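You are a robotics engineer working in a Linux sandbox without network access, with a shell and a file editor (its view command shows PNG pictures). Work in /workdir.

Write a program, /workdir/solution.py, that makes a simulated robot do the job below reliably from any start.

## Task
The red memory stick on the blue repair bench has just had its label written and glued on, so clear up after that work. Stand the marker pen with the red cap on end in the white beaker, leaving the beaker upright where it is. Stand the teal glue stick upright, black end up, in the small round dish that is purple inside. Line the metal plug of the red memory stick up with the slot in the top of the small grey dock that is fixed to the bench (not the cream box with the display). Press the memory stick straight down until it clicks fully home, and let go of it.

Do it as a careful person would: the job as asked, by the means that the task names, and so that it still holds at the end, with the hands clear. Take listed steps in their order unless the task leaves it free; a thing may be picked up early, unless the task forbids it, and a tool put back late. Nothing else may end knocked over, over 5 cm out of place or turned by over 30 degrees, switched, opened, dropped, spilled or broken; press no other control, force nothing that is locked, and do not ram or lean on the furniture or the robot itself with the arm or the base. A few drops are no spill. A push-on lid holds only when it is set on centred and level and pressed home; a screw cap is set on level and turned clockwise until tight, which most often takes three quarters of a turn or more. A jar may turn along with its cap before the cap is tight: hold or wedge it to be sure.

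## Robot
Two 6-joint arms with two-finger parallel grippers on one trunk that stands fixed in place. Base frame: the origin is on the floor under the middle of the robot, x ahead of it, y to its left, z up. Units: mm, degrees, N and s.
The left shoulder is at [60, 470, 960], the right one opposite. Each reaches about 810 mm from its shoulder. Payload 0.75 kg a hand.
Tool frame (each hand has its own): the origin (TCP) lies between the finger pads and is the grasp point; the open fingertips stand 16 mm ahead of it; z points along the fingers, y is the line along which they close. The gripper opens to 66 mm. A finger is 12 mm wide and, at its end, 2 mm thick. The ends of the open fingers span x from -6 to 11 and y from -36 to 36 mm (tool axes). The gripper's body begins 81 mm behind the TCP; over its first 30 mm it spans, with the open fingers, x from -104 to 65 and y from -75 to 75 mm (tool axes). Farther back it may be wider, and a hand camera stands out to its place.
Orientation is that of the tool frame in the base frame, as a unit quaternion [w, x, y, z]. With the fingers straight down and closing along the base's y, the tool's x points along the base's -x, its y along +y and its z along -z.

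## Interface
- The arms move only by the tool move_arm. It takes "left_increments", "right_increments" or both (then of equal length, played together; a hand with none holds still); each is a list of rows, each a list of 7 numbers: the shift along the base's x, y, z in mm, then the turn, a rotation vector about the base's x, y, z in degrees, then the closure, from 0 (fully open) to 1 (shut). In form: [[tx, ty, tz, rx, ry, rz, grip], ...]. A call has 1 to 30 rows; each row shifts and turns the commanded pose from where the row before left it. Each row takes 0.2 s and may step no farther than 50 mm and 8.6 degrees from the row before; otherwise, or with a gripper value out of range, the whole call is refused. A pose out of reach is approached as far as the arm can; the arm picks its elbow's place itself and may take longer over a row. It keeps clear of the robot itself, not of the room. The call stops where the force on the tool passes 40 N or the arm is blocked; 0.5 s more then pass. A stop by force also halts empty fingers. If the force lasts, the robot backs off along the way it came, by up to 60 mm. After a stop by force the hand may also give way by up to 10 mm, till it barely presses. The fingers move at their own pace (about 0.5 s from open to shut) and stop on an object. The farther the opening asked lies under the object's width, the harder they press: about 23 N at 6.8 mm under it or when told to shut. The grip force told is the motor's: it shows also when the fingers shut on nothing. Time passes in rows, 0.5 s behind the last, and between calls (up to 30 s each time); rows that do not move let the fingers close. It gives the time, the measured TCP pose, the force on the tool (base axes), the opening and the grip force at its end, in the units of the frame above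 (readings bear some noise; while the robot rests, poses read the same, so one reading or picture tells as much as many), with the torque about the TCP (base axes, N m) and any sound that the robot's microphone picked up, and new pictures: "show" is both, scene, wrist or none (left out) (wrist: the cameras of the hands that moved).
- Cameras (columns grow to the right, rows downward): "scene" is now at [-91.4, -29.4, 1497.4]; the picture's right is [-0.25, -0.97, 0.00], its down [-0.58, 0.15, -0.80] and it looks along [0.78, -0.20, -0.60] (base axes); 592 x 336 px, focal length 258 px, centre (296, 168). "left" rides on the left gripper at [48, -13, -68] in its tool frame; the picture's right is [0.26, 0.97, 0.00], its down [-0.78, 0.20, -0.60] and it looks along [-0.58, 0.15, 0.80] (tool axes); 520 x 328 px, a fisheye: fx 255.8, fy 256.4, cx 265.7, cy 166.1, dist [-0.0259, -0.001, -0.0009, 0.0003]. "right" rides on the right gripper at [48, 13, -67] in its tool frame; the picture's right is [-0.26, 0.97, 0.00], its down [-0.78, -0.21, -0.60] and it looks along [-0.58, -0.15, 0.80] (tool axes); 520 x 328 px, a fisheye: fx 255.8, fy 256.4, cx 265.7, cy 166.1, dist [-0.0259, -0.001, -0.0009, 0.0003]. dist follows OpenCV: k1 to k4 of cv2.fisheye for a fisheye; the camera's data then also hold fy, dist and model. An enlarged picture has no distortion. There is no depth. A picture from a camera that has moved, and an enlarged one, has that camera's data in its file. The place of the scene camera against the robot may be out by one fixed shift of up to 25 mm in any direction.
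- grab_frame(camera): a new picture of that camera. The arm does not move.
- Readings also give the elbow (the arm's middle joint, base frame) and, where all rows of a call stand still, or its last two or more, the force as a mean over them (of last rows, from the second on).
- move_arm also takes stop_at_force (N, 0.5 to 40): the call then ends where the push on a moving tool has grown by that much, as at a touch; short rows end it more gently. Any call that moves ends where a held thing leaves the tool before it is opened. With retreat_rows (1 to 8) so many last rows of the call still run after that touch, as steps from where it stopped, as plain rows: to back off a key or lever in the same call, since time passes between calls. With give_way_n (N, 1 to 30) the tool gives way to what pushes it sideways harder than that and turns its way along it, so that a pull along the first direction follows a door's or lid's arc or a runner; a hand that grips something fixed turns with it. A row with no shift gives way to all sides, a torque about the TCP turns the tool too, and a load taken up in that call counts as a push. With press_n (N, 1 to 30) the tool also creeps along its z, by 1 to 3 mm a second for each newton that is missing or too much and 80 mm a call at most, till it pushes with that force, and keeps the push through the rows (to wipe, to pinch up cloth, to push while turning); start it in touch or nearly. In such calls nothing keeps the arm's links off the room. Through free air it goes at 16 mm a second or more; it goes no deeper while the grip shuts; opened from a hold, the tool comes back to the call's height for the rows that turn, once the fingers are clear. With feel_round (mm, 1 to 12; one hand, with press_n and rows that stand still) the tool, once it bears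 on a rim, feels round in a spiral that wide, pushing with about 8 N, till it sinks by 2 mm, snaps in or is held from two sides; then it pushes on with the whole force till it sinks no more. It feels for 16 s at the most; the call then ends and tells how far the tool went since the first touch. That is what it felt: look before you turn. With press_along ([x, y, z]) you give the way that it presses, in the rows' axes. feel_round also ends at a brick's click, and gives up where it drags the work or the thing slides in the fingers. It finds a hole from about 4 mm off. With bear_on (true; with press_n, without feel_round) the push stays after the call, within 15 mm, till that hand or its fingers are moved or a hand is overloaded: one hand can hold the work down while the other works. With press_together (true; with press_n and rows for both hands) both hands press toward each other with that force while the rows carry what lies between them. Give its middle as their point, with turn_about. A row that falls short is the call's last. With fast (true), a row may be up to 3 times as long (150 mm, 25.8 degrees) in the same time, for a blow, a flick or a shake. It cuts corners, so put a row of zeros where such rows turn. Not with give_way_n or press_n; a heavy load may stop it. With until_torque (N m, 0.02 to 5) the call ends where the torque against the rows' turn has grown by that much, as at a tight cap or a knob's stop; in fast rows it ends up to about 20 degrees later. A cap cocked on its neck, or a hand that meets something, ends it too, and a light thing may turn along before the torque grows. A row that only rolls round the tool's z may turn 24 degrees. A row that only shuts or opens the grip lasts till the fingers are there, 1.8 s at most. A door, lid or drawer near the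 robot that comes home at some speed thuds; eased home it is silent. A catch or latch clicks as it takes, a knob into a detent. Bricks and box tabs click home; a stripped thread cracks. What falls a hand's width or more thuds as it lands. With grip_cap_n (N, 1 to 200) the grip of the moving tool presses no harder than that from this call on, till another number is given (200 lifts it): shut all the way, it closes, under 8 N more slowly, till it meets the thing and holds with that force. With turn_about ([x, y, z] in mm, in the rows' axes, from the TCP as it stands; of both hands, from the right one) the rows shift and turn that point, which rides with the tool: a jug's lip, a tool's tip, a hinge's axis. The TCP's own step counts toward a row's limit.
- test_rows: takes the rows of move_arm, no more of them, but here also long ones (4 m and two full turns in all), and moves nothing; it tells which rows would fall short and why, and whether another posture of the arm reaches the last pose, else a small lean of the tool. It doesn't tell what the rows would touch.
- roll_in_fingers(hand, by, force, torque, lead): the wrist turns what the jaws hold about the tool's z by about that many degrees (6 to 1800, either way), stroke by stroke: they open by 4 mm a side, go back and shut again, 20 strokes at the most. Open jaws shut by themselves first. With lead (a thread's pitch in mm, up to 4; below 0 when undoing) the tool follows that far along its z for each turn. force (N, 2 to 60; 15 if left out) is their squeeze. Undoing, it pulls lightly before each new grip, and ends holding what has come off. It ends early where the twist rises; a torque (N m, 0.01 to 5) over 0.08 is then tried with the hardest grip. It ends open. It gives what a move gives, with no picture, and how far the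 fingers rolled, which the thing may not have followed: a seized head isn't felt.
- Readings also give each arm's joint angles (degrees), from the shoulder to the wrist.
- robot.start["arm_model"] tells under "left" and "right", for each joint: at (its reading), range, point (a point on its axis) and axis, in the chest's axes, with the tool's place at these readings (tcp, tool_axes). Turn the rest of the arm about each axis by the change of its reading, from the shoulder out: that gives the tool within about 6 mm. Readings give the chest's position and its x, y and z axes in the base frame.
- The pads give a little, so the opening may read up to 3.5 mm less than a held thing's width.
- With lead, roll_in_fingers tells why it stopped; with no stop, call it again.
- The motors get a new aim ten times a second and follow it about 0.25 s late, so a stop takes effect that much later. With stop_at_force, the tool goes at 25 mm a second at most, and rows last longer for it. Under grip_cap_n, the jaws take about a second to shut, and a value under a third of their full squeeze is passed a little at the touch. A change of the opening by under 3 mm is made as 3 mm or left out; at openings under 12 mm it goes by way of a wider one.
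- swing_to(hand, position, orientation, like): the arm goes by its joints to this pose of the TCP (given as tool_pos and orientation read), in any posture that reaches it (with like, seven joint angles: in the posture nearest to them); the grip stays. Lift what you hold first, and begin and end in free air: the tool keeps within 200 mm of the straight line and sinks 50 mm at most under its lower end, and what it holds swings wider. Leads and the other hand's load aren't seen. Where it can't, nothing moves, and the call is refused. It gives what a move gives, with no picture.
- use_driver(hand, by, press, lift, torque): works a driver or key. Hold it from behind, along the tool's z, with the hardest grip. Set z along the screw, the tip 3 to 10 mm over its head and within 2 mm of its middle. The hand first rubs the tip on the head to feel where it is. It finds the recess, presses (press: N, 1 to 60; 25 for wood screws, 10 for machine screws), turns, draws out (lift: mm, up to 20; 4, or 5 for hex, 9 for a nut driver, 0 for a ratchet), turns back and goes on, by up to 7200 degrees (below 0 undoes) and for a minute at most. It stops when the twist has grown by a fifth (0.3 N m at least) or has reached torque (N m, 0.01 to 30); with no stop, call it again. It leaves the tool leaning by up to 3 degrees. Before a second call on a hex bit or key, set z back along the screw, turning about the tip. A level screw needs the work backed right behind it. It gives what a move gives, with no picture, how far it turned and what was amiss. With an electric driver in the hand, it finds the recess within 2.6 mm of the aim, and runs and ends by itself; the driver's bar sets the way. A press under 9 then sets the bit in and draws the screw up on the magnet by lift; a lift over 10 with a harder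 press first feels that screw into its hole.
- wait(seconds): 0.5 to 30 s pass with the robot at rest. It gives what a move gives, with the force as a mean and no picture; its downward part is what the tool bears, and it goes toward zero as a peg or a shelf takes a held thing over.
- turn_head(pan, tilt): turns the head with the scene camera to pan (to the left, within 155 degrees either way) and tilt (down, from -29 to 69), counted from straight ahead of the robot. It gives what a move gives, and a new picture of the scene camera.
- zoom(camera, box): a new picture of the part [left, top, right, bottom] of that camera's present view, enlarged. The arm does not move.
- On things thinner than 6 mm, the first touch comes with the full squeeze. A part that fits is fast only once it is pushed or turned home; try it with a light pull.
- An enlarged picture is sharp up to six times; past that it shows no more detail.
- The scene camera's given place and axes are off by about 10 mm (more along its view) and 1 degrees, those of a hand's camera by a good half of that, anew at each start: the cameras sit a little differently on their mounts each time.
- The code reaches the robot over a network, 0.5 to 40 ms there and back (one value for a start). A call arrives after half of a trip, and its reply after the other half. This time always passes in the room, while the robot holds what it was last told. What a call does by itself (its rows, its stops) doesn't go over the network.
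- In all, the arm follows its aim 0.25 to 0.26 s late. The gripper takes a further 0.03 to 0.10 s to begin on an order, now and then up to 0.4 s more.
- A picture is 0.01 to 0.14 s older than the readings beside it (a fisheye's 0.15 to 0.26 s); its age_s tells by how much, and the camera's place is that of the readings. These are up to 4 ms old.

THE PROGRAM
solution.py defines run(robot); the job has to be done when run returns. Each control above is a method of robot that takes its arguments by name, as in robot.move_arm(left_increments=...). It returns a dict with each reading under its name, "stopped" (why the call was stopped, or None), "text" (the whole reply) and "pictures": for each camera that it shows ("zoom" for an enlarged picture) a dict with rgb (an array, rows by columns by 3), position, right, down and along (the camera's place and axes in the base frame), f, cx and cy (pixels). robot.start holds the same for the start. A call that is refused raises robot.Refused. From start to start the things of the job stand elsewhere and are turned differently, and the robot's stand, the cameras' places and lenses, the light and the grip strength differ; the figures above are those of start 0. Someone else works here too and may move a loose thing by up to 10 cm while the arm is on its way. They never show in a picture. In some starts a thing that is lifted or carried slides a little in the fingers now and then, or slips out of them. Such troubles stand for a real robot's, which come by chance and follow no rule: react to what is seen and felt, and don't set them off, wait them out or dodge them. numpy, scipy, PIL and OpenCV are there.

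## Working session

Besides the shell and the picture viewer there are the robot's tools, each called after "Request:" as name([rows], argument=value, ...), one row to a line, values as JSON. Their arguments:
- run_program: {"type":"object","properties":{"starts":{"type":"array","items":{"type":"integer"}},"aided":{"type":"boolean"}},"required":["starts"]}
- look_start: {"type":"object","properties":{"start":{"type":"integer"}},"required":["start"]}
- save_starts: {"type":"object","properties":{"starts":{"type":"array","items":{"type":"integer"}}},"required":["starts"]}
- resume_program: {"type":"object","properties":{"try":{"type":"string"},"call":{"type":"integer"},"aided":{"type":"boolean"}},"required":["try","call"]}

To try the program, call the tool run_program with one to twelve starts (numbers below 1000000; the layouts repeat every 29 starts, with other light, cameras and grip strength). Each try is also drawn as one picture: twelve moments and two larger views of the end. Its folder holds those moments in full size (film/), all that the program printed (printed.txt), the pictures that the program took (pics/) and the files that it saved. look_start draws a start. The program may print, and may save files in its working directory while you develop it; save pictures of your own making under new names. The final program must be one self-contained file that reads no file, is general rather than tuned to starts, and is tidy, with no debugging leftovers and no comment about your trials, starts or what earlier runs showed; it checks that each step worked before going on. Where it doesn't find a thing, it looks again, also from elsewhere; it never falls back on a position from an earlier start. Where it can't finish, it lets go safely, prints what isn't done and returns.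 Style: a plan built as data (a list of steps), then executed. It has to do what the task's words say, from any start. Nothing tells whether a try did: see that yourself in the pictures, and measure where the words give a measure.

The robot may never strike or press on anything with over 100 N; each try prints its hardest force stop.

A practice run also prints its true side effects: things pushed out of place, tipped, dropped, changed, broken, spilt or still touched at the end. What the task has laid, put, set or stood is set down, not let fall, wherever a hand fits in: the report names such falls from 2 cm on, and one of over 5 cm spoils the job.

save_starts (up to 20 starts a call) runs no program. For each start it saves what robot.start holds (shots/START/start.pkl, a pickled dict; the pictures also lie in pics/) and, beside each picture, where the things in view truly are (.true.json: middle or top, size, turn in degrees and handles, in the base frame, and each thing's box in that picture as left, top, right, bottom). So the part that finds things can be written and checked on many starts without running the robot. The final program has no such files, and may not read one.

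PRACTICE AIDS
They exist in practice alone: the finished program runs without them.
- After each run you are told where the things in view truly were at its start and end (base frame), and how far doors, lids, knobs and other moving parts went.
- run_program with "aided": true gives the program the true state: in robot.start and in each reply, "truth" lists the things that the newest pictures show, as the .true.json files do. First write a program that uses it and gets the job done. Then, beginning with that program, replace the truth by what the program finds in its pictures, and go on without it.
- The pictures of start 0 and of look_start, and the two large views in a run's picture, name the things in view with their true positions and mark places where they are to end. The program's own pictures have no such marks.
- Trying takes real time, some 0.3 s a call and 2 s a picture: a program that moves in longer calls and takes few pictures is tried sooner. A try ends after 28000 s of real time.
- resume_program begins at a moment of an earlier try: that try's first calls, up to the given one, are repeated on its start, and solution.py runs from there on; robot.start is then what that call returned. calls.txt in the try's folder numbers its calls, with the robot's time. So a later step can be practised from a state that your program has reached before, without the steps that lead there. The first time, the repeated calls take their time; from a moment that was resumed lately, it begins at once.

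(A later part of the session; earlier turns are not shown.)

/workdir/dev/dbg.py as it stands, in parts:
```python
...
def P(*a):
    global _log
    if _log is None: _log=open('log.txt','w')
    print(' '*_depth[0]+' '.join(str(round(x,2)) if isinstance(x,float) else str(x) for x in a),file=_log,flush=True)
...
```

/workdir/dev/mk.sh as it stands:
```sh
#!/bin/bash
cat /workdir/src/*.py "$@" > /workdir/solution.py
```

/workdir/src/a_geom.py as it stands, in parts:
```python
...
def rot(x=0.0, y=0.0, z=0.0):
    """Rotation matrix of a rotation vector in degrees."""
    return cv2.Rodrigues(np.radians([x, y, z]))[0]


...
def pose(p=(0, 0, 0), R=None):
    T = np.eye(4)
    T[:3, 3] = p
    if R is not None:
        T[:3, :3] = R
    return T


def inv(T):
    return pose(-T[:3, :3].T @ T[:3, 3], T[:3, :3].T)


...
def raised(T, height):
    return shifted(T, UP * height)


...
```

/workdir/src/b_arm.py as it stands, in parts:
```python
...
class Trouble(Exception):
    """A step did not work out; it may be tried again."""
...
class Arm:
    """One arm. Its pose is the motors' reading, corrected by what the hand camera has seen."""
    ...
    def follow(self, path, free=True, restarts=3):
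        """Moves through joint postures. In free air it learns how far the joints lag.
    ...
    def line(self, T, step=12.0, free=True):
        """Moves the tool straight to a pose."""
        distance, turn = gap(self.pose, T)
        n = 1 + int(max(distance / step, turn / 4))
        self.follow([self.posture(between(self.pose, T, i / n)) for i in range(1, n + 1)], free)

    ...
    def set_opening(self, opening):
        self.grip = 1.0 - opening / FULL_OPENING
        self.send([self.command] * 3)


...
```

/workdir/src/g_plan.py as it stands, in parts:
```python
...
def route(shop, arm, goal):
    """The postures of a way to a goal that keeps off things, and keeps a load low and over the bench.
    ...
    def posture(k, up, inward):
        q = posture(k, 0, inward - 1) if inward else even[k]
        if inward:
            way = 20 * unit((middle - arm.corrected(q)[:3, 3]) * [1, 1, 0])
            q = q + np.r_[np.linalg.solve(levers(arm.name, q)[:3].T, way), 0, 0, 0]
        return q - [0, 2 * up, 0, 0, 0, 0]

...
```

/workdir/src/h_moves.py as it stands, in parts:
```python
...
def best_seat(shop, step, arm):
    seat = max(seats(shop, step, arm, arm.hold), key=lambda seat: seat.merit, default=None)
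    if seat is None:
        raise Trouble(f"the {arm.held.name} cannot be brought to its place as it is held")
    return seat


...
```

```bash
cd /workdir; grep -B16 -A14 -m1 "TEXT stopped" runs/024_start47/log.txt | cut -c1-170; echo ======; awk '/bring_over stick/{c++} c>=1' runs/024_start55/log.txt | grep -v "inspect_hold\|plug_offset" | cut -c1-170 | head -90
```

```text
    locate v028 red 3 like 0.9 d [-0.2  1.2 -0.8] [-0.1 -0.4  0. ]
   line err [-1.4  1.3  3.8] [ 0.4 -0.4  0.3] op 33.8 F [1.3 6.1 5. ] jr 26
   line err [-0.3 -0.4  1.9] [ 0.3 -0.  -0.1] op 33.8 F [-10.5 -21.9  -3.1] jr 26
  sight right marker pen #47
    locate v029 red 3 like 0.91 d [-0.8 -0.2 -0.1] [-0.1 -0.3 -0. ]
   line err [0.1 0.8 0.6] [ 0.3 -0.   0.1] op 33.8 F [-0.3  3.9  5.9] jr 25
   line err [-1.1  1.3  2.4] [ 0.3 -0.1  0.1] op 22.0 F [-2.5 -1.2  6.7] jr 25
   line err [-1.   1.4  2.4] [ 0.2 -0.   0.1] op 22.0 F [-12.2 -18.5   3. ] jr 25
   line err [  2.4  -2.5 -12.5] [-1.3  0.5 -0.2] op 15.5 F [-1.  -1.6 -8.8] jr 25
  inspect_hold right #54
    locate v030 red 3 like 0.81 d [-1.4 -0.2  0.8] [-0.  -0.6  0.1]
   hold: tool at [  0.1   9.7 -62.7] z [0.0, -0.82, 0.57] op 15.5 est [482.7 -77.4 941.9] true (array([470., -77., 942.]), -27.0, 2)
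 bring_over pen right #55
  best_seat pen right #55
   -> m1.67 tool z [0.58, 0.58, -0.57] x [0.4, 0.4, 0.82]
  travel right #55
   TEXT stopped in row 1 (right hand): the held thing left the tool; the commanded pose is now the measured one
   TROUBLE the right arm was stopped in row 1 (right hand): the held thing left the tool; the commanded pose is now the measured one
clear_hands #56
 travel right #56
  q [ -0.5 -25.2 101.8   1.2 101.    0.1] err [-0.5 -2.  -0.9  1.2  0.1  0.1] op 0.0
review #57
 find beaker scene #57
   locate v031 white 1 like 0.99 d [-0.1  0.  -0.1] [0.1 0.7 2.6]
  found (array([ 628.8, -194.3,  960. ]), [0.0, 0.0, 1.0]) (array([ 616., -194.,  960.]), 157.0, 0)
 find marker pen scene #59
   locate v032 red 3 like 0.92 d [-1.1 -0.6 -0. ] [ 0.   0.  -0.4]
  found (array([477.7, -75. , 909.1]), [0.89, -0.45, 0.0]) (array([466., -75., 909.]), -27.0, 0)
 find dish scene #60
   locate v033 purple 2 like 0.97 d [ 0.  -0.  -0.1] [0.  0.1 1.2]
  found (array([596. ,  48.2, 906. ]), [0.0, 0.0, 1.0]) (array([585.,  49., 906.]), 25.0, 0)
======
 bring_over stick left #121
  best_seat stick left #121
   -> m1.67 tool z [0.47, -0.76, -0.45] x [-0.27, 0.36, -0.89]
  travel left #121
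   q [ 25.2  24.8  91.6  82.2  28.6 -95.2] err [-0.2  0.9  0.5  2.5 -0.3 -2.5] op 17.5
    locate v056 red 2 like 0.89 d [ 0.1 -0.2  0. ] [0.5 1.6 0. ]
   hold: tool at [ 3.1 16.6 21.3] z [-0.19, -0.89, -0.43] op 17.5 est [566.2 110.7 962. ] true (array([571., 116., 961.]), 43.0, 2)
  line err [1.1 1.1 0.9] [-0.2  0.1  0.3] op 17.5 F [19.  -7.7 -3.7] jr 19
   locate v057 grey 2 like 0.88 d [2.1 3.9 1.1] [ 0.4 -0.1  0.7]
    locate v058 red 2 like 0.93 d [ 0.2 -0.   0.1] [ 0.6 -0.1  0.3]
   hold: tool at [ 2.9 16.5 21.5] z [-0.18, -0.89, -0.43] op 17.5 est [563.8 107.  963. ] true (array([570., 115., 963.]), 43.0, 1)
  offset [-16.5  23.1  17.5]
  line err [-1.9 -0.1  2.6] [-0.1 -0.1 -0.3] op 17.5 F [-14.7  10.3   0.6] jr 16
  line err [-0.4 -0.2  0.8] [ 0.1 -0.1  0.1] op 17.5 F [-15.3   9.9   1.6] jr 16
   locate v059 grey 2 like 0.74 d [ 0.4 -0.   0.1] [0. 0. 0.]
    locate v060 red 2 like 0.95 d [-0.   0.   0.1] [ 0.1  0.5 -0. ]
   hold: tool at [ 2.9 16.8 21.4] z [-0.18, -0.89, -0.42] op 17.5 est [579.5  83.6 960.2] true (array([586.,  92., 960.]), 44.0, 1)
  offset [-0.8  0.  14.7]
  line err [-0.4 -1.4  2.1] [-0.1 -0.3 -0.1] op 17.5 F [ 3.1 -1.4  4. ] jr 16
  line err [-0.4 -0.8 -0.6] [-0.  -0.  -0.2] op 17.5 F [ 2.7 -2.7  5.5] jr 16
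   locate v061 grey 2 like 0.8 d [-0.3  0.3 -0.1] [ 0.1  0.  -0. ]
    locate v062 red 2 like 0.95 d [-0.2 -0.  -0.1] [ 0.1 -0.5  0.1]
   hold: tool at [ 2.8 16.6 21.4] z [-0.17, -0.89, -0.43] op 17.5 est [580.1  82.6 953.8] true (array([587.,  91., 954.]), 44.0, 0)
  offset [ 0.  -1.3  8.3]
  line err [-1.   0.7 -4.3] [ 0.3  0.6 -0. ] op 17.5 F [-2.5  1.4 -7.2] jr 16
  line err [ 1.4  1.  -1.5] [ 0.1 -0.1  0.4] op 17.5 F [ 1.5  0.  -5.2] jr 15
   locate v063 grey 2 like 0.8 d [ 0.  -0.2  0.3] [-0.  -0.1 -0. ]
    locate v064 red 2 like 0.95 d [ 0.  -0.1  0. ] [ 0.2 -0.6  0.2]
   hold: tool at [ 2.8 16.4 21.6] z [-0.17, -0.88, -0.44] op 17.5 est [581.7  84.9 952.1] true (array([588.,  93., 952.]), 45.0, 1)
  offset [1.7 1.1 6.6]
  line err [-0.2  0.1 -1.1] [ 0.1  0.1 -0.2] op 17.5 F [ 0.3 -0.7 -7.3] jr 16
  line err [ 0.9 -0.1  0.6] [-0.5  0.1  0.2] op 17.5 F [ 6.2 -2.1 -5.8] jr 16
   locate v065 grey 2 like 0.84 d [ 0.1  0.1 -0.1] [ 0. -0. -0.]
    locate v066 red 2 like 0.93 d [ 0.   0.1 -0. ] [ 0.1  0.9 -0. ]
   hold: tool at [ 2.7 16.7 21.3] z [-0.17, -0.89, -0.42] op 17.5 est [581.1  83.5 954.8] true (array([588.,  92., 955.]), 45.0, 1)
  offset [ 0.7 -0.1  9.3]
  line err [0.5 0.1 6.9] [ 0.2 -0.7 -0. ] op 17.5 F [3.1 1.3 4.3] jr 15
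   locate v067 grey 2 like 0.8 d [-0.1  0.3 -0.2] [0. 0. 0.]
    locate v068 red 2 like 0.92 d [-0.1 -0.1 -0. ] [0.8 0.4 0.2]
   hold: tool at [ 2.5 16.9 21.1] z [-0.16, -0.9, -0.42] op 17.5 est [581.   83.5 953.3] true (array([587.,  92., 953.]), 44.0, 1)
  offset [ 0.9 -0.1  7.8]
  line err [-1.6 -0.1 -0.8] [ 0.4  0.1 -0.3] op 17.5 F [-1.8  0.2 -8.7] jr 15
   locate v069 red 2 like 0.93 d [-0.  -0.1  0. ] [-0.2  0.  -0.1]
  hold: tool at [ 2.7 16.9 21.1] z [-0.16, -0.89, -0.42] op 17.5 est [579.3  83.4 964.4] true (array([586.,  92., 964.]), 44.0, 1)
  line err [1.3 0.1 7.1] [-0.4 -0.9 -0.1] op 17.5 F [ 2.6 -0.3  5.3] jr 15
  line err [-1.  -0.1  0.6] [ 0.1 -0.2  0.4] op 17.5 F [4.  0.3 4. ] jr 14
   locate v070 grey 2 like 0.81 d [-0.1 -0.2 -0.1] [0.  0.  0.1]
    locate v071 red 2 like 0.95 d [ 0.1 -0.   0.1] [ 0.  -0.4  0. ]
   hold: tool at [ 2.7 16.8 21.4] z [-0.16, -0.89, -0.42] op 17.5 est [579.4  83.9 960.1] true (array([586.,  92., 960.]), 45.0, 0)
  offset [-0.6  0.1 14.6]
  line err [-1.4 -0.7 -1.8] [-0.   0.4 -0.3] op 17.5 F [-16.6   7.    1.1] jr 15
  line err [ 0.4 -0.  -0.7] [0.2 0.2 0.1] op 17.5 F [ 0.7 -0.5 -4. ] jr 14
   locate v072 grey 2 like 0.79 d [ 0.3 -0.3  0.6] [-0.1 -0.  -0.1]
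    locate v073 red 2 like 0.94 d [-0.1 -0.   0. ] [-0.1 -1.   0.1]
   hold: tool at [ 2.7 16.4 21.6] z [-0.16, -0.88, -0.44] op 17.5 est [580.3  84.  952.7] true (array([587.,  92., 953.]), 45.0, 1)
  offset [0.2 0.1 7.2]
  line err [0.4 0.2 1.7] [-0.5 -0.4 -0. ] op 17.1 F [-10.4   4.9   3.2] jr 15
   locate v074 grey 2 like 0.79 d [-0.2  0.4 -0.6] [ 0.1 -0.  -0.1]
    locate v075 red 2 like 0.95 d [0.2 0.1 0.2] [ 0.5  1.4 -0.2]
   hold: tool at [ 2.5 17.1 21.4] z [-0.15, -0.9, -0.42] op 17.1 est [581.1  83.4 948.2] true (array([588.,  92., 948.]), 44.0, 1)
  offset [ 0.6 -0.2  2.7]
 press_home left #150
  push at [572.5  96.9 969.1] F [ 6.3 -2.   5.3] (array([588.,  91., 947.]), 37.0, 5)
  push at [572.3  97.  968.6] F [11.8 -4.6  8.2] (array([588.,  91., 947.]), 37.0, 5)
  push at [570.8  98.3 968.3] F [ 9.7 -3.5  8.1] (array([587.,  92., 947.]), 37.0, 3)
  push at [570.6  98.5 968.1] F [12.3 -5.3 13. ] (array([587.,  92., 947.]), 37.0, 2)
  TEXT heard: snap
  push at [570.   98.9 966.8] F [ 7.5 -4.  16.3] (array([587.,  92., 946.]), 37.0, 0)
  push at [569.9  98.9 965.7] F [11.5 -4.1 16.5] (array([587.,  92., 946.]), 37.0, 0)
  push at [569.8  98.9 965.6] F [-8.   2.5  4.9] (array([587.,  92., 946.]), 37.0, 0)
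 let_go left #157
   line err [ 1.1 -0.3 -6.8] [0.2 0.2 0.1] op 30.8 F [-0.9 -0.6 -8.9] jr 14
clear_hands #159
 travel left #159
  q [  0.3 -24.7 101.4  -2.5 101.    2.3] err [ 0.3 -1.4 -1.4 -2.4  0.2  2.5] op 30.8
review #160
 find beaker scene #160
   locate v076 white 1 like 1.0 d [ 0. -0.  0.] [-0.1 -0.4 -0.4]
  found (array([ 644.1, -240.1,  960. ]), [0.0, 0.0, 1.0]) (array([ 653., -232.,  960.]), 3.0, 0)
 find dish scene #162
   locate v077 purple 2 like 0.95 d [ 0.  -0.  -0.1] [0.  0.1 0.8]
  found (array([572.6,   0.5, 906. ]), [0.0, 0.0, 1.0]) (array([580.,   8., 906.]), -164.0, 0)
  locate v078 teal 3 like 0.94 d [-2.2 -0.3 -0.1] [ 0.  -0.  -0.5]
 find dock scene #164
   locate v079 grey 2 like 0.76 d [ 0.   0.1 -0.1] [ 0.1 -0.   0.1]
  found (array([580.2,  83.8, 915. ]), [0.0, 0.0, 1.0]) (array([587.,  92., 915.]), -135.0, 0)
  locate v080 red 2 like 0.92 d [-0.3  0.   0.2] [ 0.3  0.9 -6. ]
 clear_hands #166
 STATES ['done', 'done', 'done']
END calls 166 cpu 100.11 stick (array([587.,  92., 946.]), 37.0, 0)
```

```bash
cd /workdir; cat > dev/fault.py <<'E'

# ======================= dev fault injection (not part of the program)
_dropped=set(); _follow=Arm.follow; _bring=bring_over; _rng=None
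WHICH=('glue stick','memory stick')
def bring_over(shop,step,arm):
    global _rng
    if _rng is None: _rng=np.random.default_rng(int(abs(shop.things['beaker'].pose[0,3]*1000)))
    if arm.held.name in WHICH and arm.held.name not in _dropped:
        _dropped.add(arm.held.name)
        seat=best_seat(shop,step,arm); aim=shop.things[step.into].pose@seat.entry@inv(arm.hold)
        path=route(shop,arm,arm.posture(raised(aim,8))); n=1+int(len(path)*_rng.uniform(.1,.95))
        arm.follow(path[:n])
        if arm.held.name=='glue stick':
            G=arm.pose@arm.hold; c=G[:3,3]; arm.line(pose(c)@pose(R=rot(*(_rng.choice([-1,1])*14*arm.pose[:3,1])))@pose(-c)@arm.pose)
        P('INJECT drop',arm.held.name,(arm.pose@arm.hold)[:3,3])
        arm.set_opening(arm.opening+14); arm.set_opening(0); arm.set_opening(0)
        raise Trouble('injected drop')
    return _bring(shop,step,arm)
E
dev/mk.sh dev/dbg.py dev/fault.py; python3 -c "import solution"
```

```text
(no output)
```

Request:
run_program(starts=[0,1,2,3,12,15,23,26], aided=true)

```text
start 0: the program ran to its end; ended at 815 s after 915 calls; force stops 0; side effects: glue stick tipped; glue stick was dropped, not set down; picture: runs/025_start0/film.png
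truly, at the start (base frame, mm): marker pen middle [486.0, -71.0, 909.0], turned -39.0 degrees; rinsing beaker middle [645.0, -221.0, 960.0], turned 78.0 degrees; bed glue dauber middle [455.0, 93.0, 949.0], turned -10.0 degrees; glue dish middle [536.0, 0.0, 906.0], turned 169.0 degrees; memory stick dock middle [552.0, 127.0, 915.0], turned -135.0 degrees; first aid cabinet door middle [429.0, -642.0, 1530.0], turned to 0.0 degrees (shut 0.0, open 105.0)
truly, at the end (base frame, mm): marker pen middle [649.0, -204.0, 971.0], turned -118.0 degrees; rinsing beaker middle [645.0, -221.0, 960.0], turned 78.0 degrees; bed glue dauber middle [521.0, 7.0, 925.0], turned 0.0 degrees; glue dish middle [536.0, 0.0, 906.0], turned 169.0 degrees; memory stick dock middle [552.0, 127.0, 915.0], turned -135.0 degrees
truly, parts that move: first aid cabinet door turns from 0 (shut) to 105 (open) degrees: 0 at the start, 0 to 0 on the way, 0 at the end; writer copy button slides from 0 (shut) to 3 (open) mm: -0 at the start, -0 to -0 on the way, -0 at the end; writer file dial turns from 0 (shut) to 120 (open) degrees: 0 at the start, 0 to 0 on the way, 0 at the end; laptop power button slides from 0 (shut) to 2 (open) mm: -0 at the start, -0 to -0 on the way, -0 at the end
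Trouble: the right arm was stopped in row 5 (right hand): the held thing left the tool; the commanded pose is now the measured one
Trouble: injected drop
Trouble: no hand can take the glue stick so as to stand the glue stick in the dish
Trouble: no hand can take the glue stick so as to stand the glue stick in the dish
Trouble: no hand can take the glue stick so as to stand the glue stick in the dish
Trouble: no hand can take the glue stick so as to stand the glue stick in the dish
Trouble: no hand can take the glue stick so as to stand the glue stick in the dish
Trouble: no hand can take the glue stick so as to stand the glue stick in the dish
Trouble: the left arm was stopped in row 6 (left hand): the held thing left the tool; the commanded pose is now the measured one
Trouble: injected drop
Trouble: no hand can take the memory stick so as to press the memory stick into the dock
Trouble: no hand can take the memory stick so as to press the memory stick into the dock
Trouble: no hand can take the memory stick so as to press the memory stick into the dock
Trouble: no hand can take the memory stick so as to press the memory stick into the dock
Trouble: no hand can take the memory stick so as to press the memory stick into the dock
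Done: stand the marker pen in the beaker
Not done: stand the glue stick in the dish
Not done: press the memory stick into the dock

start 1: the program ran to its end; ended at 315 s after 216 calls; force stops 0; side effects: none; picture: runs/025_start1/film.png
truly, at the start (base frame, mm): marker pen middle [477.0, 58.0, 909.0], turned -80.0 degrees; rinsing beaker middle [626.0, -171.0, 960.0], turned 139.0 degrees; bed glue dauber middle [435.0, 158.0, 949.0], turned -147.0 degrees; glue dish middle [581.0, 112.0, 906.0], turned -86.0 degrees; memory stick dock middle [516.0, 163.0, 915.0], turned -135.0 degrees; memory stick middle [382.0, 85.0, 904.0], turned 135.0 degrees; first aid cabinet door middle [393.0, -606.0, 1530.0], turned to 0.0 degrees (shut 0.0, open 105.0); writer copy button middle [617.0, 45.0, 944.0], slid to -0.0 (shut 0.0, open 3.0)
truly, at the end (base frame, mm): marker pen middle [624.0, -172.0, 971.0], turned -8.0 degrees; rinsing beaker middle [626.0, -171.0, 960.0], turned 139.0 degrees; bed glue dauber middle [580.0, 112.0, 952.0], turned -21.0 degrees; glue dish middle [581.0, 112.0, 906.0], turned -86.0 degrees; memory stick dock middle [516.0, 163.0, 915.0], turned -135.0 degrees; memory stick middle [516.0, 163.0, 946.0], turned -137.0 degrees; timing belt middle [672.0, 332.0, 903.0], turned -133.0 degrees; writer file dial middle [661.0, 88.0, 950.0], turned to 0.0 degrees (shut 0.0, open 120.0); first aid cabinet door middle [393.0, -606.0, 1530.0], turned to 0.0 degrees (shut 0.0, open 105.0); writer copy button middle [617.0, 45.0, 944.0], slid to -0.0 (shut 0.0, open 3.0)
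truly, parts that move: first aid cabinet door turns from 0 (shut) to 105 (open) degrees: 0 at the start, 0 to 0 on the way, 0 at the end; writer copy button slides from 0 (shut) to 3 (open) mm: -0 at the start, -0 to -0 on the way, -0 at the end; writer file dial turns from 0 (shut) to 120 (open) degrees: 0 at the start, 0 to 0 on the way, 0 at the end; laptop power button slides from 0 (shut) to 2 (open) mm: -0 at the start, -0 to -0 on the way, -0 at the end; laptop lid turns from 0 (shut) to 125 (open) degrees: 108.1 at the start, 108.1 to 108.1 on the way, 108.1 at the end
Trouble: injected drop
Trouble: injected drop
Done: stand the marker pen in the beaker
Done: stand the glue stick in the dish
Done: press the memory stick into the dock

start 2: the program ran to its end; ended at 386 s after 264 calls; force stops 0; side effects: none; picture: runs/025_start2/film.png
truly, at the start (base frame, mm): marker pen middle [467.0, -33.0, 909.0], turned -31.0 degrees; rinsing beaker middle [626.0, -183.0, 960.0], turned 122.0 degrees; bed glue dauber middle [467.0, 139.0, 949.0], turned 158.0 degrees; glue dish middle [566.0, 25.0, 906.0], turned 116.0 degrees; memory stick dock middle [552.0, 127.0, 915.0], turned -135.0 degrees
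truly, at the end (base frame, mm): marker pen middle [625.0, -187.0, 971.0], turned 55.0 degrees; rinsing beaker middle [626.0, -183.0, 960.0], turned 122.0 degrees; bed glue dauber middle [564.0, 26.0, 952.0], turned -133.0 degrees; glue dish middle [566.0, 25.0, 906.0], turned 116.0 degrees; memory stick dock middle [552.0, 127.0, 915.0], turned -135.0 degrees
truly, parts that move: writer file dial turns from 0 (shut) to 120 (open) degrees: 0 at the start, 0 to 0 on the way, 0 at the end; writer copy button slides from 0 (shut) to 3 (open) mm: -0 at the start, -0 to -0 on the way, -0 at the end; laptop power button slides from 0 (shut) to 2 (open) mm: -0 at the start, -0 to -0 on the way, -0 at the end
Trouble: injected drop
Trouble: injected drop
Trouble: the memory stick is not where it was
Trouble: the memory stick is not where it was
Trouble: the memory stick is not where it was
Trouble: the memory stick is not where it was
Trouble: the memory stick is not where it was
Trouble: the memory stick is not where it was
Done: stand the marker pen in the beaker
Done: stand the glue stick in the dish
Not done: press the memory stick into the dock

start 3: the program ran to its end; ended at 392 s after 268 calls; force stops 0; side effects: none; picture: runs/025_start3/film.png
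truly, at the start (base frame, mm): marker pen middle [465.0, -57.0, 909.0], turned 126.0 degrees; rinsing beaker middle [609.0, -183.0, 960.0], turned -23.0 degrees; bed glue dauber middle [549.0, 185.0, 949.0], turned -42.0 degrees; glue dish middle [587.0, 69.0, 906.0], turned 37.0 degrees; memory stick dock middle [552.0, 127.0, 915.0], turned -135.0 degrees
truly, at the end (base frame, mm): marker pen middle [624.0, -185.0, 970.0], turned 2.0 degrees; rinsing beaker middle [609.0, -183.0, 960.0], turned -23.0 degrees; bed glue dauber middle [589.0, 70.0, 952.0], turned -26.0 degrees; glue dish middle [587.0, 69.0, 906.0], turned 37.0 degrees; memory stick dock middle [552.0, 127.0, 915.0], turned -135.0 degrees
truly, parts that move: writer file dial turns from 0 (shut) to 120 (open) degrees: 0 at the start, 0 to 0 on the way, 0 at the end; writer copy button slides from 0 (shut) to 3 (open) mm: -0 at the start, -0 to -0 on the way, -0 at the end; laptop power button slides from 0 (shut) to 2 (open) mm: -0 at the start, -0 to -0 on the way, -0 at the end
Trouble: injected drop
Trouble: injected drop
Done: stand the marker pen in the beaker
Done: stand the glue stick in the dish
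Done: press the memory stick into the dock

start 12: the program ran to its end; ended at 590 s after 353 calls; force stops 0; side effects: none; picture: runs/025_start12/film.png
truly, at the start (base frame, mm): marker pen middle [488.0, -86.0, 909.0], turned -17.0 degrees; rinsing beaker middle [677.0, -238.0, 960.0], turned 47.0 degrees; bed glue dauber middle [515.0, 196.0, 949.0], turned -66.0 degrees; glue dish middle [616.0, 83.0, 906.0], turned -176.0 degrees; memory stick dock middle [552.0, 127.0, 915.0], turned -135.0 degrees
truly, at the end (base frame, mm): marker pen middle [676.0, -232.0, 971.0], turned -5.0 degrees; rinsing beaker middle [677.0, -238.0, 960.0], turned 47.0 degrees; bed glue dauber middle [616.0, 84.0, 952.0], turned 13.0 degrees; glue dish middle [616.0, 83.0, 906.0], turned -176.0 degrees; memory stick dock middle [552.0, 127.0, 915.0], turned -135.0 degrees
truly, parts that move: writer file dial turns from 0 (shut) to 120 (open) degrees: 0 at the start, 0 to 0 on the way, 0 at the end; laptop power button slides from 0 (shut) to 2 (open) mm: -0 at the start, -0 to -0 on the way, -0 at the end; writer copy button slides from 0 (shut) to 3 (open) mm: -0 at the start, -0 to -0 on the way, -0 at the end; laptop lid turns from 0 (shut) to 125 (open) degrees: 108.1 at the start, 108.1 to 108.1 on the way, 108.1 at the end
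Trouble: injected drop
Trouble: the glue stick is not where it was
Trouble: the left arm was stopped in row 6 (left hand): the held thing left the tool; the commanded pose is now the measured one
Trouble: injected drop
Done: stand the marker pen in the beaker
Done: stand the glue stick in the dish
Done: press the memory stick into the dock

start 15: the program ran to its end; ended at 485 s after 437 calls; force stops 0; side effects: glue stick tipped; glue stick was dropped, not set down; picture: runs/025_start15/film.png
truly, at the start (base frame, mm): marker pen middle [447.0, -58.0, 909.0], turned 133.0 degrees; rinsing beaker middle [651.0, -202.0, 960.0], turned -147.0 degrees; bed glue dauber middle [477.0, 94.0, 949.0], turned 64.0 degrees; glue dish middle [527.0, 37.0, 906.0], turned 24.0 degrees; memory stick dock middle [552.0, 127.0, 915.0], turned -135.0 degrees; first aid cabinet door middle [429.0, -642.0, 1530.0], turned to 0.0 degrees (shut 0.0, open 105.0)
truly, at the end (base frame, mm): marker pen middle [650.0, -199.0, 971.0], turned -5.0 degrees; rinsing beaker middle [651.0, -202.0, 960.0], turned -147.0 degrees; bed glue dauber middle [492.0, 79.0, 921.0], turned 12.0 degrees; glue dish middle [527.0, 37.0, 906.0], turned 24.0 degrees; memory stick dock middle [552.0, 127.0, 915.0], turned -135.0 degrees
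truly, parts that move: first aid cabinet door turns from 0 (shut) to 105 (open) degrees: 0 at the start, 0 to 0 on the way, 0 at the end; writer file dial turns from 0 (shut) to 120 (open) degrees: 0 at the start, 0 to 0 on the way, 0 at the end; writer copy button slides from 0 (shut) to 3 (open) mm: -0 at the start, -0 to -0 on the way, -0 at the end
Trouble: injected drop
Trouble: the things are not seen that it takes to stand the glue stick in the dish
Trouble: the things are not seen that it takes to stand the glue stick in the dish
Trouble: injected drop
Trouble: no hand can take the memory stick so as to press the memory stick into the dock
Trouble: no hand can take the memory stick so as to press the memory stick into the dock
Trouble: no hand can take the memory stick so as to press the memory stick into the dock
Trouble: no hand can take the memory stick so as to press the memory stick into the dock
Trouble: no hand can take the memory stick so as to press the memory stick into the dock
Trouble: no hand can take the memory stick so as to press the memory stick into the dock
Done: stand the marker pen in the beaker
Not done: stand the glue stick in the dish
Not done: press the memory stick into the dock

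start 23: the program ran to its end; ended at 355 s after 235 calls; force stops 0; side effects: none; picture: runs/025_start23/film.png
truly, at the start (base frame, mm): marker pen middle [496.0, -48.0, 909.0], turned 158.0 degrees; rinsing beaker middle [641.0, -200.0, 960.0], turned -11.0 degrees; bed glue dauber middle [513.0, 137.0, 949.0], turned -40.0 degrees; glue dish middle [569.0, 33.0, 906.0], turned -67.0 degrees; memory stick dock middle [552.0, 127.0, 915.0], turned -135.0 degrees; first aid cabinet door middle [429.0, -642.0, 1530.0], turned to 0.0 degrees (shut 0.0, open 105.0)
truly, at the end (base frame, mm): marker pen middle [639.0, -201.0, 971.0], turned 20.0 degrees; rinsing beaker middle [641.0, -200.0, 960.0], turned -11.0 degrees; bed glue dauber middle [567.0, 32.0, 952.0], turned 53.0 degrees; glue dish middle [569.0, 33.0, 906.0], turned -67.0 degrees; memory stick dock middle [552.0, 127.0, 915.0], turned -135.0 degrees
truly, parts that move: first aid cabinet door turns from 0 (shut) to 105 (open) degrees: 0 at the start, 0 to 0 on the way, 0 at the end; writer file dial turns from 0 (shut) to 120 (open) degrees: 0 at the start, 0 to 0 on the way, 0 at the end; writer copy button slides from 0 (shut) to 3 (open) mm: -0 at the start, -0 to -0 on the way, -0 at the end; laptop power button slides from 0 (shut) to 2 (open) mm: -0 at the start, -0 to -0 on the way, -0 at the end
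Trouble: injected drop
Trouble: injected drop
Done: stand the marker pen in the beaker
Done: stand the glue stick in the dish
Done: press the memory stick into the dock

start 26: the program ran to its end; ended at 469 s after 431 calls; force stops 0; side effects: glue stick tipped; glue stick was dropped, not set down; picture: runs/025_start26/film.png
truly, at the start (base frame, mm): marker pen middle [576.0, -129.0, 908.0], turned -105.0 degrees; rinsing beaker middle [653.0, -232.0, 960.0], turned 3.0 degrees; bed glue dauber middle [535.0, 82.0, 949.0], turned -160.0 degrees; glue dish middle [580.0, 8.0, 906.0], turned -164.0 degrees; memory stick dock middle [587.0, 92.0, 915.0], turned -135.0 degrees
truly, at the end (base frame, mm): marker pen middle [653.0, -237.0, 971.0], turned -117.0 degrees; rinsing beaker middle [654.0, -233.0, 960.0], turned 3.0 degrees; bed glue dauber middle [549.0, 60.0, 920.0], turned -144.0 degrees; glue dish middle [580.0, 8.0, 906.0], turned -164.0 degrees; memory stick dock middle [587.0, 92.0, 915.0], turned -135.0 degrees
truly, parts that move: writer file dial turns from 0 (shut) to 120 (open) degrees: 0 at the start, 0 to 0 on the way, 0 at the end; writer copy button slides from 0 (shut) to 3 (open) mm: -0 at the start, -0 to -0 on the way, -0 at the end; laptop power button slides from 0 (shut) to 2 (open) mm: -0 at the start, -0 to -0 on the way, -0 at the end
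Trouble: the right arm was stopped in row 4 (right hand): the held thing left the tool; the commanded pose is now the measured one
Trouble: injected drop
Trouble: no hand can take the glue stick so as to stand the glue stick in the dish
Trouble: no hand can take the glue stick so as to stand the glue stick in the dish
Trouble: no hand can take the glue stick so as to stand the glue stick in the dish
Trouble: no hand can take the glue stick so as to stand the glue stick in the dish
Trouble: no hand can take the glue stick so as to stand the glue stick in the dish
Trouble: no hand can take the glue stick so as to stand the glue stick in the dish
Trouble: injected drop
Trouble: no hand can take the memory stick so as to press the memory stick into the dock
Trouble: no hand can take the memory stick so as to press the memory stick into the dock
Trouble: no hand can take the memory stick so as to press the memory stick into the dock
Trouble: no hand can take the memory stick so as to press the memory stick into the dock
Trouble: no hand can take the memory stick so as to press the memory stick into the dock
Trouble: no hand can take the memory stick so as to press the memory stick into the dock
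Done: stand the marker pen in the beaker
Not done: stand the glue stick in the dish
Not done: press the memory stick into the dock
```

```bash
cd /workdir; for s in 0 1 2 3 12 15 23 26; do echo "== $s"; grep -E "INJECT|left the tool" runs/025_start$s/log.txt | grep -v TROUBLE| cut -c1-90; grep -A4 -E "^ find (glue|memory) stick" runs/025_start$s/log.txt | grep -E "found|UNSEEN" | cut -c1-150 | uniq | awk '{k=$0; sub(/.*\) \(array/,"",k); if(k!=p) print; p=k}' ; grep END runs/025_start$s/log.txt; done; python3 - <<'E'
import cv2,numpy as np,glob
ims=[]
for s in (0,2,15,26):
    f=sorted(glob.glob(f'/workdir/runs/025_start{s}/v*.jpg'))
    ims.append(f[-1])
print(ims)
E
ls runs/025_start0/pics | tail -5
```

```text
== 0
   TEXT stopped in row 5 (right hand): the held thing left the tool; the commanded pose is
 INJECT drop glue stick [512.5  68.4 997.3]
   TEXT stopped in row 6 (left hand): the held thing left the tool; the commanded pose is 
 INJECT drop memory stick [546.   83.5 970. ]
  found (array([451.5,  99.8, 949. ]), [0.0, 0.0, 1.0]) (array([455.,  93., 949.]), -10.0, 0)
  found (array([413.9,  57.5, 904.5]), [0.71, 0.7, 0.0]) None
  found (array([451.7,  99.8, 949. ]), [0.0, 0.0, 1.0]) (array([455.,  93., 949.]), -10.0, 0)
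  found (array([413.9,  57.5, 904.5]), [0.71, 0.7, 0.0]) (array([418.,  50., 904.]), 135.0, 90)
  found (array([451.7,  99.9, 949. ]), [0.0, 0.0, 1.0]) (array([455.,  93., 949.]), -10.0, 0)
  found (array([413.9,  57.5, 904.5]), [0.71, 0.7, 0.0]) (array([418.,  50., 904.]), 135.0, 90)
  found (array([528.7,  14.2, 913.1]), [0.01, -1.0, 0.0]) (array([521.,   7., 925.]), -1.0, 90)
  found (array([413.9,  57.5, 904.5]), [0.71, 0.7, 0.0]) (array([418.,  50., 904.]), 135.0, 90)
  found (array([522.9,  23.5, 913.1]), [0.01, -1.0, 0.0]) (array([521.,   7., 925.]), -1.0, 90)
  found (array([413.9,  57.5, 904.5]), [0.71, 0.7, 0.0]) (array([418.,  50., 904.]), 135.0, 90)
  found (array([414.1,  26.1, 904.5]), [0.96, 0.29, 0.0]) (array([418.,  18., 904.]), -73.0, 90)
  found (array([458.9, 156.9, 904.5]), [-0.55, -0.84, 0.0]) (array([462., 150., 904.]), 147.0, 90)
END calls 915 cpu 529.56 stick (array([545.,  16., 911.]), 158.0, 102)
== 1
 INJECT drop glue stick [ 490.5  136.8 1006.8]
 INJECT drop memory stick [379.3  73.4 941.8]
  found (array([429.2, 172.6, 949. ]), [0.0, 0.0, 1.0]) (array([435., 158., 949.]), -147.0, 0)
  found (array([376.3, 100.8, 904.5]), [0.71, 0.7, 0.0]) (array([382.,  85., 904.]), 135.0, 90)
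  found (array([427.2, 171.9, 949. ]), [0.0, 0.0, 1.0]) (array([435., 158., 949.]), -147.0, 0)
  found (array([376.2, 100.8, 904.5]), [0.71, 0.7, 0.0]) (array([382.,  85., 904.]), 135.0, 90)
  found (array([385.6,  37. , 904.5]), [0.96, 0.29, 0.0]) (array([392.,  21., 904.]), -73.0, 90)
END calls 216 cpu 121.33 stick (array([516., 163., 946.]), -137.0, 0)
== 2
 INJECT drop glue stick [474.7 120.8 977.5]
 INJECT drop memory stick [436.5  20.1 941. ]
  found (array([456.8, 139.5, 949. ]), [0.0, 0.0, 1.0]) (array([467., 139., 949.]), 158.0, 0)
  found (array([407.1,  49.8, 904.5]), [0.7, 0.71, 0.0]) None
  found (array([456.7, 139.5, 949. ]), [0.0, 0.0, 1.0]) (array([467., 139., 949.]), 158.0, 0)
  found (array([407.1,  49.8, 904.5]), [0.7, 0.71, 0.0]) (array([418.,  50., 904.]), 135.0, 90)
  found (array([454.8, 139.8, 949. ]), [0.0, 0.0, 1.0]) (array([468., 140., 949.]), 167.0, 0)
  found (array([407.1,  49.8, 904.5]), [0.7, 0.71, 0.0]) (array([418.,  50., 904.]), 135.0, 90)
  found (array([418.9, -23.5, 909. ]), [0.16, -0.99, 0.0]) (array([433., -24., 904.]), 9.0, 90)
END calls 264 cpu 171.42 stick (array([433., -24., 904.]), 9.0, 90)
== 3
 INJECT drop glue stick [596.   49.2 985.6]
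 INJECT drop memory stick [455.4  -3.5 956. ]
  found (array([546.7, 154.6, 949. ]), [0.0, 0.0, 1.0]) (array([549., 185., 949.]), -42.0, 0)
  found (array([417. ,  20.5, 904.5]), [0.71, 0.7, 0.0]) None
  found (array([546.7, 154.7, 949. ]), [0.0, 0.0, 1.0]) (array([549., 185., 949.]), -42.0, 0)
  found (array([417. ,  20.5, 904.5]), [0.71, 0.7, 0.0]) (array([418.,  50., 904.]), 135.0, 90)
  found (array([442.3, -27.3, 904.5]), [-0.48, -0.88, 0.0]) (array([443.,   2., 904.]), -29.0, 90)
  found (array([422.3,  44.9, 904.5]), [-0.75, -0.66, 0.0]) (array([423.,  74., 904.]), -49.0, 90)
END calls 268 cpu 160.43 stick (array([552., 127., 946.]), 43.0, 0)
== 12
 INJECT drop glue stick [560.2 146.5 998.8]
   TEXT stopped in row 6 (left hand): the held thing left the tool; the commanded pose is 
 INJECT drop memory stick [447.7  50.6 940.9]
  found (array([509.5, 217.1, 949. ]), [0.0, 0.0, 1.0]) (array([515., 196., 949.]), -66.0, 0)
  found (array([415.2,  71. , 904.5]), [0.7, 0.71, 0.0]) None
  found (array([509.6, 216.9, 949. ]), [0.0, 0.0, 1.0]) (array([515., 196., 949.]), -66.0, 0)
  found (array([415.1,  70.9, 904.5]), [0.7, 0.71, 0.0]) (array([418.,  50., 904.]), 135.0, 90)
  found (array([417.9,  -0.6, 904.5]), [0.15, -0.99, 0.0]) (array([420., -22., 904.]), 8.0, 90)
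  found (array([441.4, 141.8, 904.5]), [-0.52, -0.85, 0.0]) (array([445., 121., 904.]), -32.0, 90)
END calls 353 cpu 260.6 stick (array([552., 127., 946.]), 45.0, 0)
== 15
 INJECT drop glue stick [536.9  39.4 989.7]
 INJECT drop memory stick [557.2 112.4 982.6]
  found (array([481.8,  90.5, 949. ]), [0.0, 0.0, 1.0]) (array([477.,  94., 949.]), 64.0, 0)
  found (array([423.7,  47.3, 904.5]), [0.72, 0.69, 0.0]) None
  found (array([481.9,  90.5, 949. ]), [0.0, 0.0, 1.0]) (array([477.,  94., 949.]), 64.0, 0)
  found (array([423.7,  47.3, 904.5]), [0.72, 0.69, 0.0]) (array([418.,  50., 904.]), 135.0, 90)
  found (array([439.6, 105.6, 904.5]), [0.08, 1.0, 0.0]) (array([433., 108., 904.]), 176.0, 90)
  found (array([540.9,  83.6, 909. ]), [0.48, -0.87, 0.0]) (array([535.,  79., 914.]), -155.0, 105)
END calls 437 cpu 299.01 stick (array([535.,  79., 914.]), -155.0, 105)
== 23
 INJECT drop glue stick [581.8  52.8 981.5]
 INJECT drop memory stick [444.4  19.8 937.8]
  found (array([503.2, 128.3, 949. ]), [0.0, 0.0, 1.0]) (array([513., 137., 949.]), -40.0, 0)
  found (array([408.9,  42.7, 904.5]), [0.72, 0.7, 0.0]) None
  found (array([503.1, 128.3, 949. ]), [0.0, 0.0, 1.0]) (array([513., 137., 949.]), -40.0, 0)
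  found (array([408.9,  42.7, 904.5]), [0.72, 0.7, 0.0]) (array([418.,  50., 904.]), 135.0, 90)
  found (array([400.4,  40.5, 904.5]), [0.72, 0.7, 0.0]) (array([409.,  48., 904.]), 135.0, 90)
  found (array([431.3,  17.2, 904.5]), [0.61, 0.8, 0.0]) (array([440.,  24., 904.]), 143.0, 90)
END calls 235 cpu 132.72 stick (array([552., 127., 946.]), 44.0, 0)
== 26
   TEXT stopped in row 4 (right hand): the held thing left the tool; the commanded pose is
 INJECT drop glue stick [ 596.9   17.3 1007. ]
 INJECT drop memory stick [581.6  -5.8 969.8]
  found (array([546.7,  63. , 949. ]), [0.0, 0.0, 1.0]) (array([535.,  82., 949.]), -160.0, 0)
  found (array([466.6,  -3.2, 904.5]), [0.72, 0.7, 0.0]) None
  found (array([546.9,  63.1, 949. ]), [0.0, 0.0, 1.0]) (array([535.,  82., 949.]), -160.0, 0)
  found (array([466.5,  -3.2, 904.5]), [0.72, 0.7, 0.0]) (array([453.,  14., 904.]), 135.0, 90)
  found (array([547. ,  63.1, 949. ]), [0.0, 0.0, 1.0]) (array([535.,  82., 949.]), -160.0, 0)
  found (array([466.5,  -3.2, 904.5]), [0.72, 0.7, 0.0]) (array([453.,  14., 904.]), 135.0, 90)
  found (array([585.8,  -8.3, 909. ]), [0.9, -0.43, 0.0]) (array([578.,   7., 907.]), 65.0, 90)
END calls 431 cpu 298.12 stick (array([578.,   7., 907.]), 65.0, 90)
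['/workdir/runs/025_start0/v527.jpg', '/workdir/runs/025_start2/v139.jpg', '/workdir/runs/025_start15/v279.jpg', '/workdir/runs/025_start26/v272.jpg']
938_zoom.png
939_zoom.json
939_zoom.png
940_zoom.json
940_zoom.png
```

```bash
cd /workdir; grep -A8 -E "^ find (glue)" runs/025_start15/log.txt | sed -n '24,60p' | cut -c1-150;  grep -A2 -E "^ find (glue)" runs/025_start26/log.txt | tail -12| cut -c1-150; grep -B30 -m1 "stick is not where" runs/025_start2/log.txt | cut -c1-150 | tail -32; grep -B25 -A25 -m1 "stick is not where" runs/025_start12/log.txt | cut -c1-150 
```

```text
   locate v035 teal 3 like 0.28 d [-1.4  0.8  0. ] [ 0.1 -0.  -6.2]
   locate v036 teal 3 like 0.22 d [ 6.2 -7.9 -0. ] [0. 0. 2.]
   locate v037 teal 3 like 0.36 d [ 4.3 -0.2  0. ] [-0.1 -0.   0.1]
   locate v038 teal 3 like 0.4 d [-4.3 -4.6  0. ] [ 0.  -0.  -1.9]
   locate v039 teal 3 like 0.41 d [ 3.1  0.8 -0. ] [0.  0.  2.7]
  UNSEEN (array([484.3,  89.8, 949. ]), [0.0, 0.0, 1.0]) (array([493.,  79., 921.]), 12.0, 99)
--
 find glue stick scene #95
   locate v045 teal 3 like 0.22 d [-2.4  4.2  0. ] [ 0.   0.1 -1.2]
   locate v046 teal 3 like 0.42 d [ 2.8  2.6 -0.1] [0.1 0.  2.8]
   locate v047 teal 3 like 0.37 d [ 3.9 -2.5  0. ] [-0.  -0.  -0.8]
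   locate v048 teal 3 like 0.34 d [ 21.4 -22.1   0. ] [-0.1 -0.1  0.4]
   locate v049 teal 3 like 0.37 d [0.4 1.4 0. ] [ 0.1  0.  -4.2]
   locate v050 teal 3 like 0.4 d [ 1.8  1.1 -0. ] [ 0.1  0.  -3.2]
   locate v051 teal 3 like 0.3 d [-1.5 -0.1  0. ] [ 0.  -0.  -1.5]
  UNSEEN (array([484.3,  89.8, 949. ]), [0.0, 0.0, 1.0]) (array([493.,  79., 921.]), 12.0, 99)
--
 find glue stick scene #107
   locate v054 teal 3 like 0.21 d [-1.7  0.1  0. ] [ 0.2  0.  -0.2]
   locate v055 teal 3 like 0.41 d [ 2.6  1.4 -0. ] [0.  0.  1.4]
   locate v056 teal 3 like 0.37 d [ 2.9  0.8 -0.1] [0.  0.  0.3]
   locate v057 teal 3 like 0.32 d [-0.4  0.3  0. ] [-0.  -0.   0.1]
   locate v058 teal 3 like 0.35 d [ 1.3 -1.  -0. ] [-0.   0.   1.8]
   locate v059 teal 3 like 0.41 d [ 7.   1.1 -0. ] [-0. -0.  0.]
   locate v060 teal 3 like 0.24 d [ 4.9  0.9 -0. ] [ 0.   0.  -5.1]
  UNSEEN (array([484.3,  89.8, 949. ]), [0.0, 0.0, 1.0]) (array([493.,  79., 921.]), 12.0, 99)
--
 find glue stick scene #119
   locate v063 teal 3 like 0.27 d [-0.5  8.5 -0. ] [ 0.2 -0.4  1. ]
   locate v064 teal 3 like 0.5 d [-0.1  0.9  0. ] [-0.  -0.   4.6]
   locate v065 teal 3 like 0.39 d [0.1 0.9 0. ] [0.  0.  0.5]
   locate v066 teal 3 like 0.33 d [ 4.  1. -0.] [0.  0.  0.3]
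   locate v067 teal 3 like 0.35 d [5.3 1.3 0.1] [-0.3 -0.1 -1. ]
   locate v068 teal 3 like 0.38 d [ 4.6 -2.3 -0.1] [0.1 0.  0.9]
   locate v069 teal 3 like 0.42 d [-1.  -6.4  0. ] [ 0.   0.  -9.9]
  UNSEEN (array([484.3,  89.8, 949. ]), [0.0, 0.0, 1.0]) (array([493.,  79., 921.]), 12.0, 99)
--
--
 find glue stick scene #385
   locate v237 teal 3 like 0.69 d [ 0. -0.  0.] [0.1 0.1 0.2]
   locate v238 teal 3 like 0.68 d [2.3 1.7 0. ] [0.1 0.1 3.7]
--
 find glue stick scene #402
   locate v250 teal 3 like 0.7 d [-0.   0.1 -0. ] [ 0.   0.  -0.3]
   locate v251 teal 3 like 0.69 d [2.3 1.8 0. ] [0.  0.  3.6]
--
 find glue stick scene #419
   locate v263 teal 3 like 0.69 d [-0.1  0.   0. ] [0.  0.  0.5]
   locate v264 teal 3 like 0.69 d [2.1 1.8 0.1] [0.1 0.1 3.7]
  found (array([540.2, 128.1, 915. ]), [0.0, 0.0, 1.0]) (array([552., 127., 915.]), -135.0, 0)
  locate v065 red 2 like 0.05 d [ 0.7 -0.2  0.1] [ 0.   0.1 -0. ]
 find memory stick scene #157
   locate v066 red 2 like 0.0 d [ 0.4 -0.8 -0. ] [-0.   0.   0.4]
   locate v067 red 2 like 0.87 d [-0.6 -0.2  0. ] [-0.1  0.1  3.8]
  found (array([418.9, -23.5, 909. ]), [0.16, -0.99, 0.0]) (array([433., -24., 904.]), 9.0, 90)
 clear_hands #160
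 STATES ['done', 'done', 'open']
carry_out stick #160
 best_way stick #161
  -> grip(right m2.64 op27 at[ 8.6 -1.1 15.2] z[-0.93, 0.11, -0.34] x[0.34, -0.04, -0.94])
 look_over grip(right m2.64 op27 at[ 8.6 -1.1 15.2] z[-0.93, 0.11, -0.34] x[0.34, -0.04, -0.94]) memory stick #161
  look_at right #161
   travel right #162
    q [ 37.6  31.7  55.2  26.   83.  118. ] err [ 0.2  1.6 -0.3 -0.9  1.   0.5] op 65.5
   take_bearings right #163
     locate v068 cream 6 like 0.76 d [-0.   1.   1.8] [ 0.9 -0.7  0.8]
    bias [ 1.6  0.1  0.3 -3.3 -0.8  1.2 -7.3  1.4  1.7 -0.9 -0.3 -0.6]
  find beaker #164
    locate v069 white 1 like 0.0 d [0. 0. 0.] [0. 0. 0.]
    locate v070 white 1 like 0.32 d [ 1.   0.9 -0. ] [ 0.1 -0.2  1.2]
    locate v071 white 1 like 0.29 d [-0.1 -5.5 -0. ] [-0.2  0.   3.7]
    locate v072 white 1 like 0.21 d [-4.4 -1.9  0. ] [ 0.2 -0.2  0.7]
    locate v073 white 1 like 0.22 d [-7.2 -3.4  0. ] [ 0.4 -0.2 -0. ]
    locate v074 white 1 like 0.31 d [ 1.9  2.4 -0. ] [-0.2 -0.2 -2.6]
    locate v075 white 1 like 0.27 d [-11.4  -3.5  -0. ] [ -0.2  -0.  -13.1]
   UNSEEN (array([ 616.7, -181.3,  960. ]), [0.0, 0.0, 1.0]) (array([ 626., -183.,  960.]), 122.0, 0)
   cpu 3.7
  sight right memory stick #173
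    locate v076 red 2 like 0.58 d [-1.  -0.8 -9. ] [ 0.2 -0.3  0.3]
   TROUBLE the memory stick is not where it was
   -> grip(left m3.72 op42 at[ 0.   3.1 20.1] z[0.0, -0.82, -0.57] x[-0.0, 0.57, -0.82])
  best_way glue #104
   -> grip(left m3.62 op42 at[ 0.6  4.8 21.4] z[-0.1, -0.81, -0.57] x[0.07, 0.57, -0.82])
  -> grip(left m1.96 op42 at[0.  3.7 5.3] z[-0.0, -0.91, 0.42] x[0.0, -0.42, -0.91]) (array([472. , 188. , 913.1]), np.float64(45.91916080552041))
 look_over grip(left m1.96 op42 at[0.  3.7 5.3] z[-0.0, -0.91, 0.42] x[0.0, -0.42, -0.91]) glue stick #104
  look_at left #104
   travel left #105
    q [28.1 10.  89.1 -6.2 56.1 15.5] err [ 0.1  0.7  0.6 -0.1 -0.2  0.1] op 66.0
   take_bearings left #106
     locate v049 cream 9 like 0.76 d [0.9 1.3 0.9] [ 0.  -0.4  0.1]
    bias [-0.7 -0.  -0.1 -0.4  1.6  0.2 -4.  14.9 -1.6  0.1  0.5 -0.1]
  find beaker #107
    locate v050 white 1 like 0.95 d [-0.   0.  -0.1] [0.2 0.6 1. ]
   found (array([ 677.6, -212.9,  960. ]), [0.0, 0.0, 1.0]) (array([ 677., -238.,  960.]), 47.0, 0)
  sight left glue stick #108
    locate v051 teal 3 like 0.7 d [ 5.3 -0.2 -4.7] [-0.2 -0.8 -0.9]
 pick grip(left m1.96 op42 at[0.  3.7 5.3] z[-0.0, -0.91, 0.42] x[0.0, -0.42, -0.91]) glue stick #109
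  travel left #110
   q [26.  24.5 80.7 -5.5 48.7 13.2] err [ 0.2  0.3 -0.1 -0.2  0.2  0.4] op 42.1
  sight left glue stick #111
    locate v052 teal 3 like 0.72 d [-2.6  0.1  3. ] [0.  0.4 0. ]
   line err [ 1.7 -1.2  3.3] [-0.4 -0.8  0.1] op 42.1 F [-3.4  0.9  3.5] jr 37
   line err [-1.7  0.9 -2. ] [ 0.2  0.5 -0. ] op 42.1 F [-12.6   5.   -0.2] jr 38
  sight left glue stick #114
    locate v053 teal 3 like 0.43 d [-0.2 -0.2  0.2] [ 0.1  0.3 -0.2]
   TROUBLE the glue stick is not where it was
clear_hands #115
  line err [-0.3  1.4 -5.7] [ 0.4  0.8 -0.3] op 42.1 F [ 0.7 -1.  -8.4] jr 43
 travel left #116
  q [ -0.4 -24.6 102.6   0.4 100.4  -0.2] err [-0.5 -1.3 -0.1  0.4 -0.5 -0.4] op 42.1
review #117
 find beaker scene #117
   locate v054 white 1 like 0.95 d [ 0.  -0.  -0.1] [0.1 0.6 0.8]
  found (array([ 677.6, -212.9,  960. ]), [0.0, 0.0, 1.0]) (array([ 677., -238.,  960.]), 47.0, 0)
 find dish scene #119
   locate v055 purple 2 like 0.96 d [ 0.  -0.  -0.1] [ 0.   0.1 -0.3]
  found (array([612.6, 105.7, 906. ]), [0.0, 0.0, 1.0]) (array([616.,  83., 906.]), -176.0, 0)
  locate v056 teal 3 like 0.28 d [  8.8 -29.6  -0. ] [ -0.1   0.  -13.4]
 find glue stick scene #121
   locate v057 teal 3 like 0.65 d [-2.7  0.2 -0. ] [-0.   0.   0.5]
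   locate v058 teal 3 like 0.65 d [ 0.1  4.6 -0. ] [-0.  -0.  -3.2]
   locate v059 teal 3 like 0.5 d [ 2.8  7.8 -0.1] [-0.  0.  1.]
   locate v060 teal 3 like 0.57 d [-0.7 18.7  0. ] [  0.   -0.2 -24.2]
   locate v061 teal 3 like 0.35 d [ 7.6  4.8 -0. ] [-0.   0.   4.2]
   locate v062 teal 3 like 0.61 d [ 3.1 14.   0. ] [-0.  -0.1 -0.1]
   locate v063 teal 3 like 0.34 d [-2.8 -1.1  0. ] [ 0.  -0.  -0.1]
  found (array([565.7, 262.9, 913.1]), [0.97, -0.25, 0.0]) (array([573., 241., 913.]), -106.0, 90)
  cpu 6.37
 find dock scene #130
   locate v064 grey 2 like 0.8 d [ 0. -0. -0.] [-0. -0. -0.]
  found (array([547.9, 149.5, 915. ]), [0.0, 0.0, 1.0]) (array([552., 127., 915.]), -135.0, 0)
```

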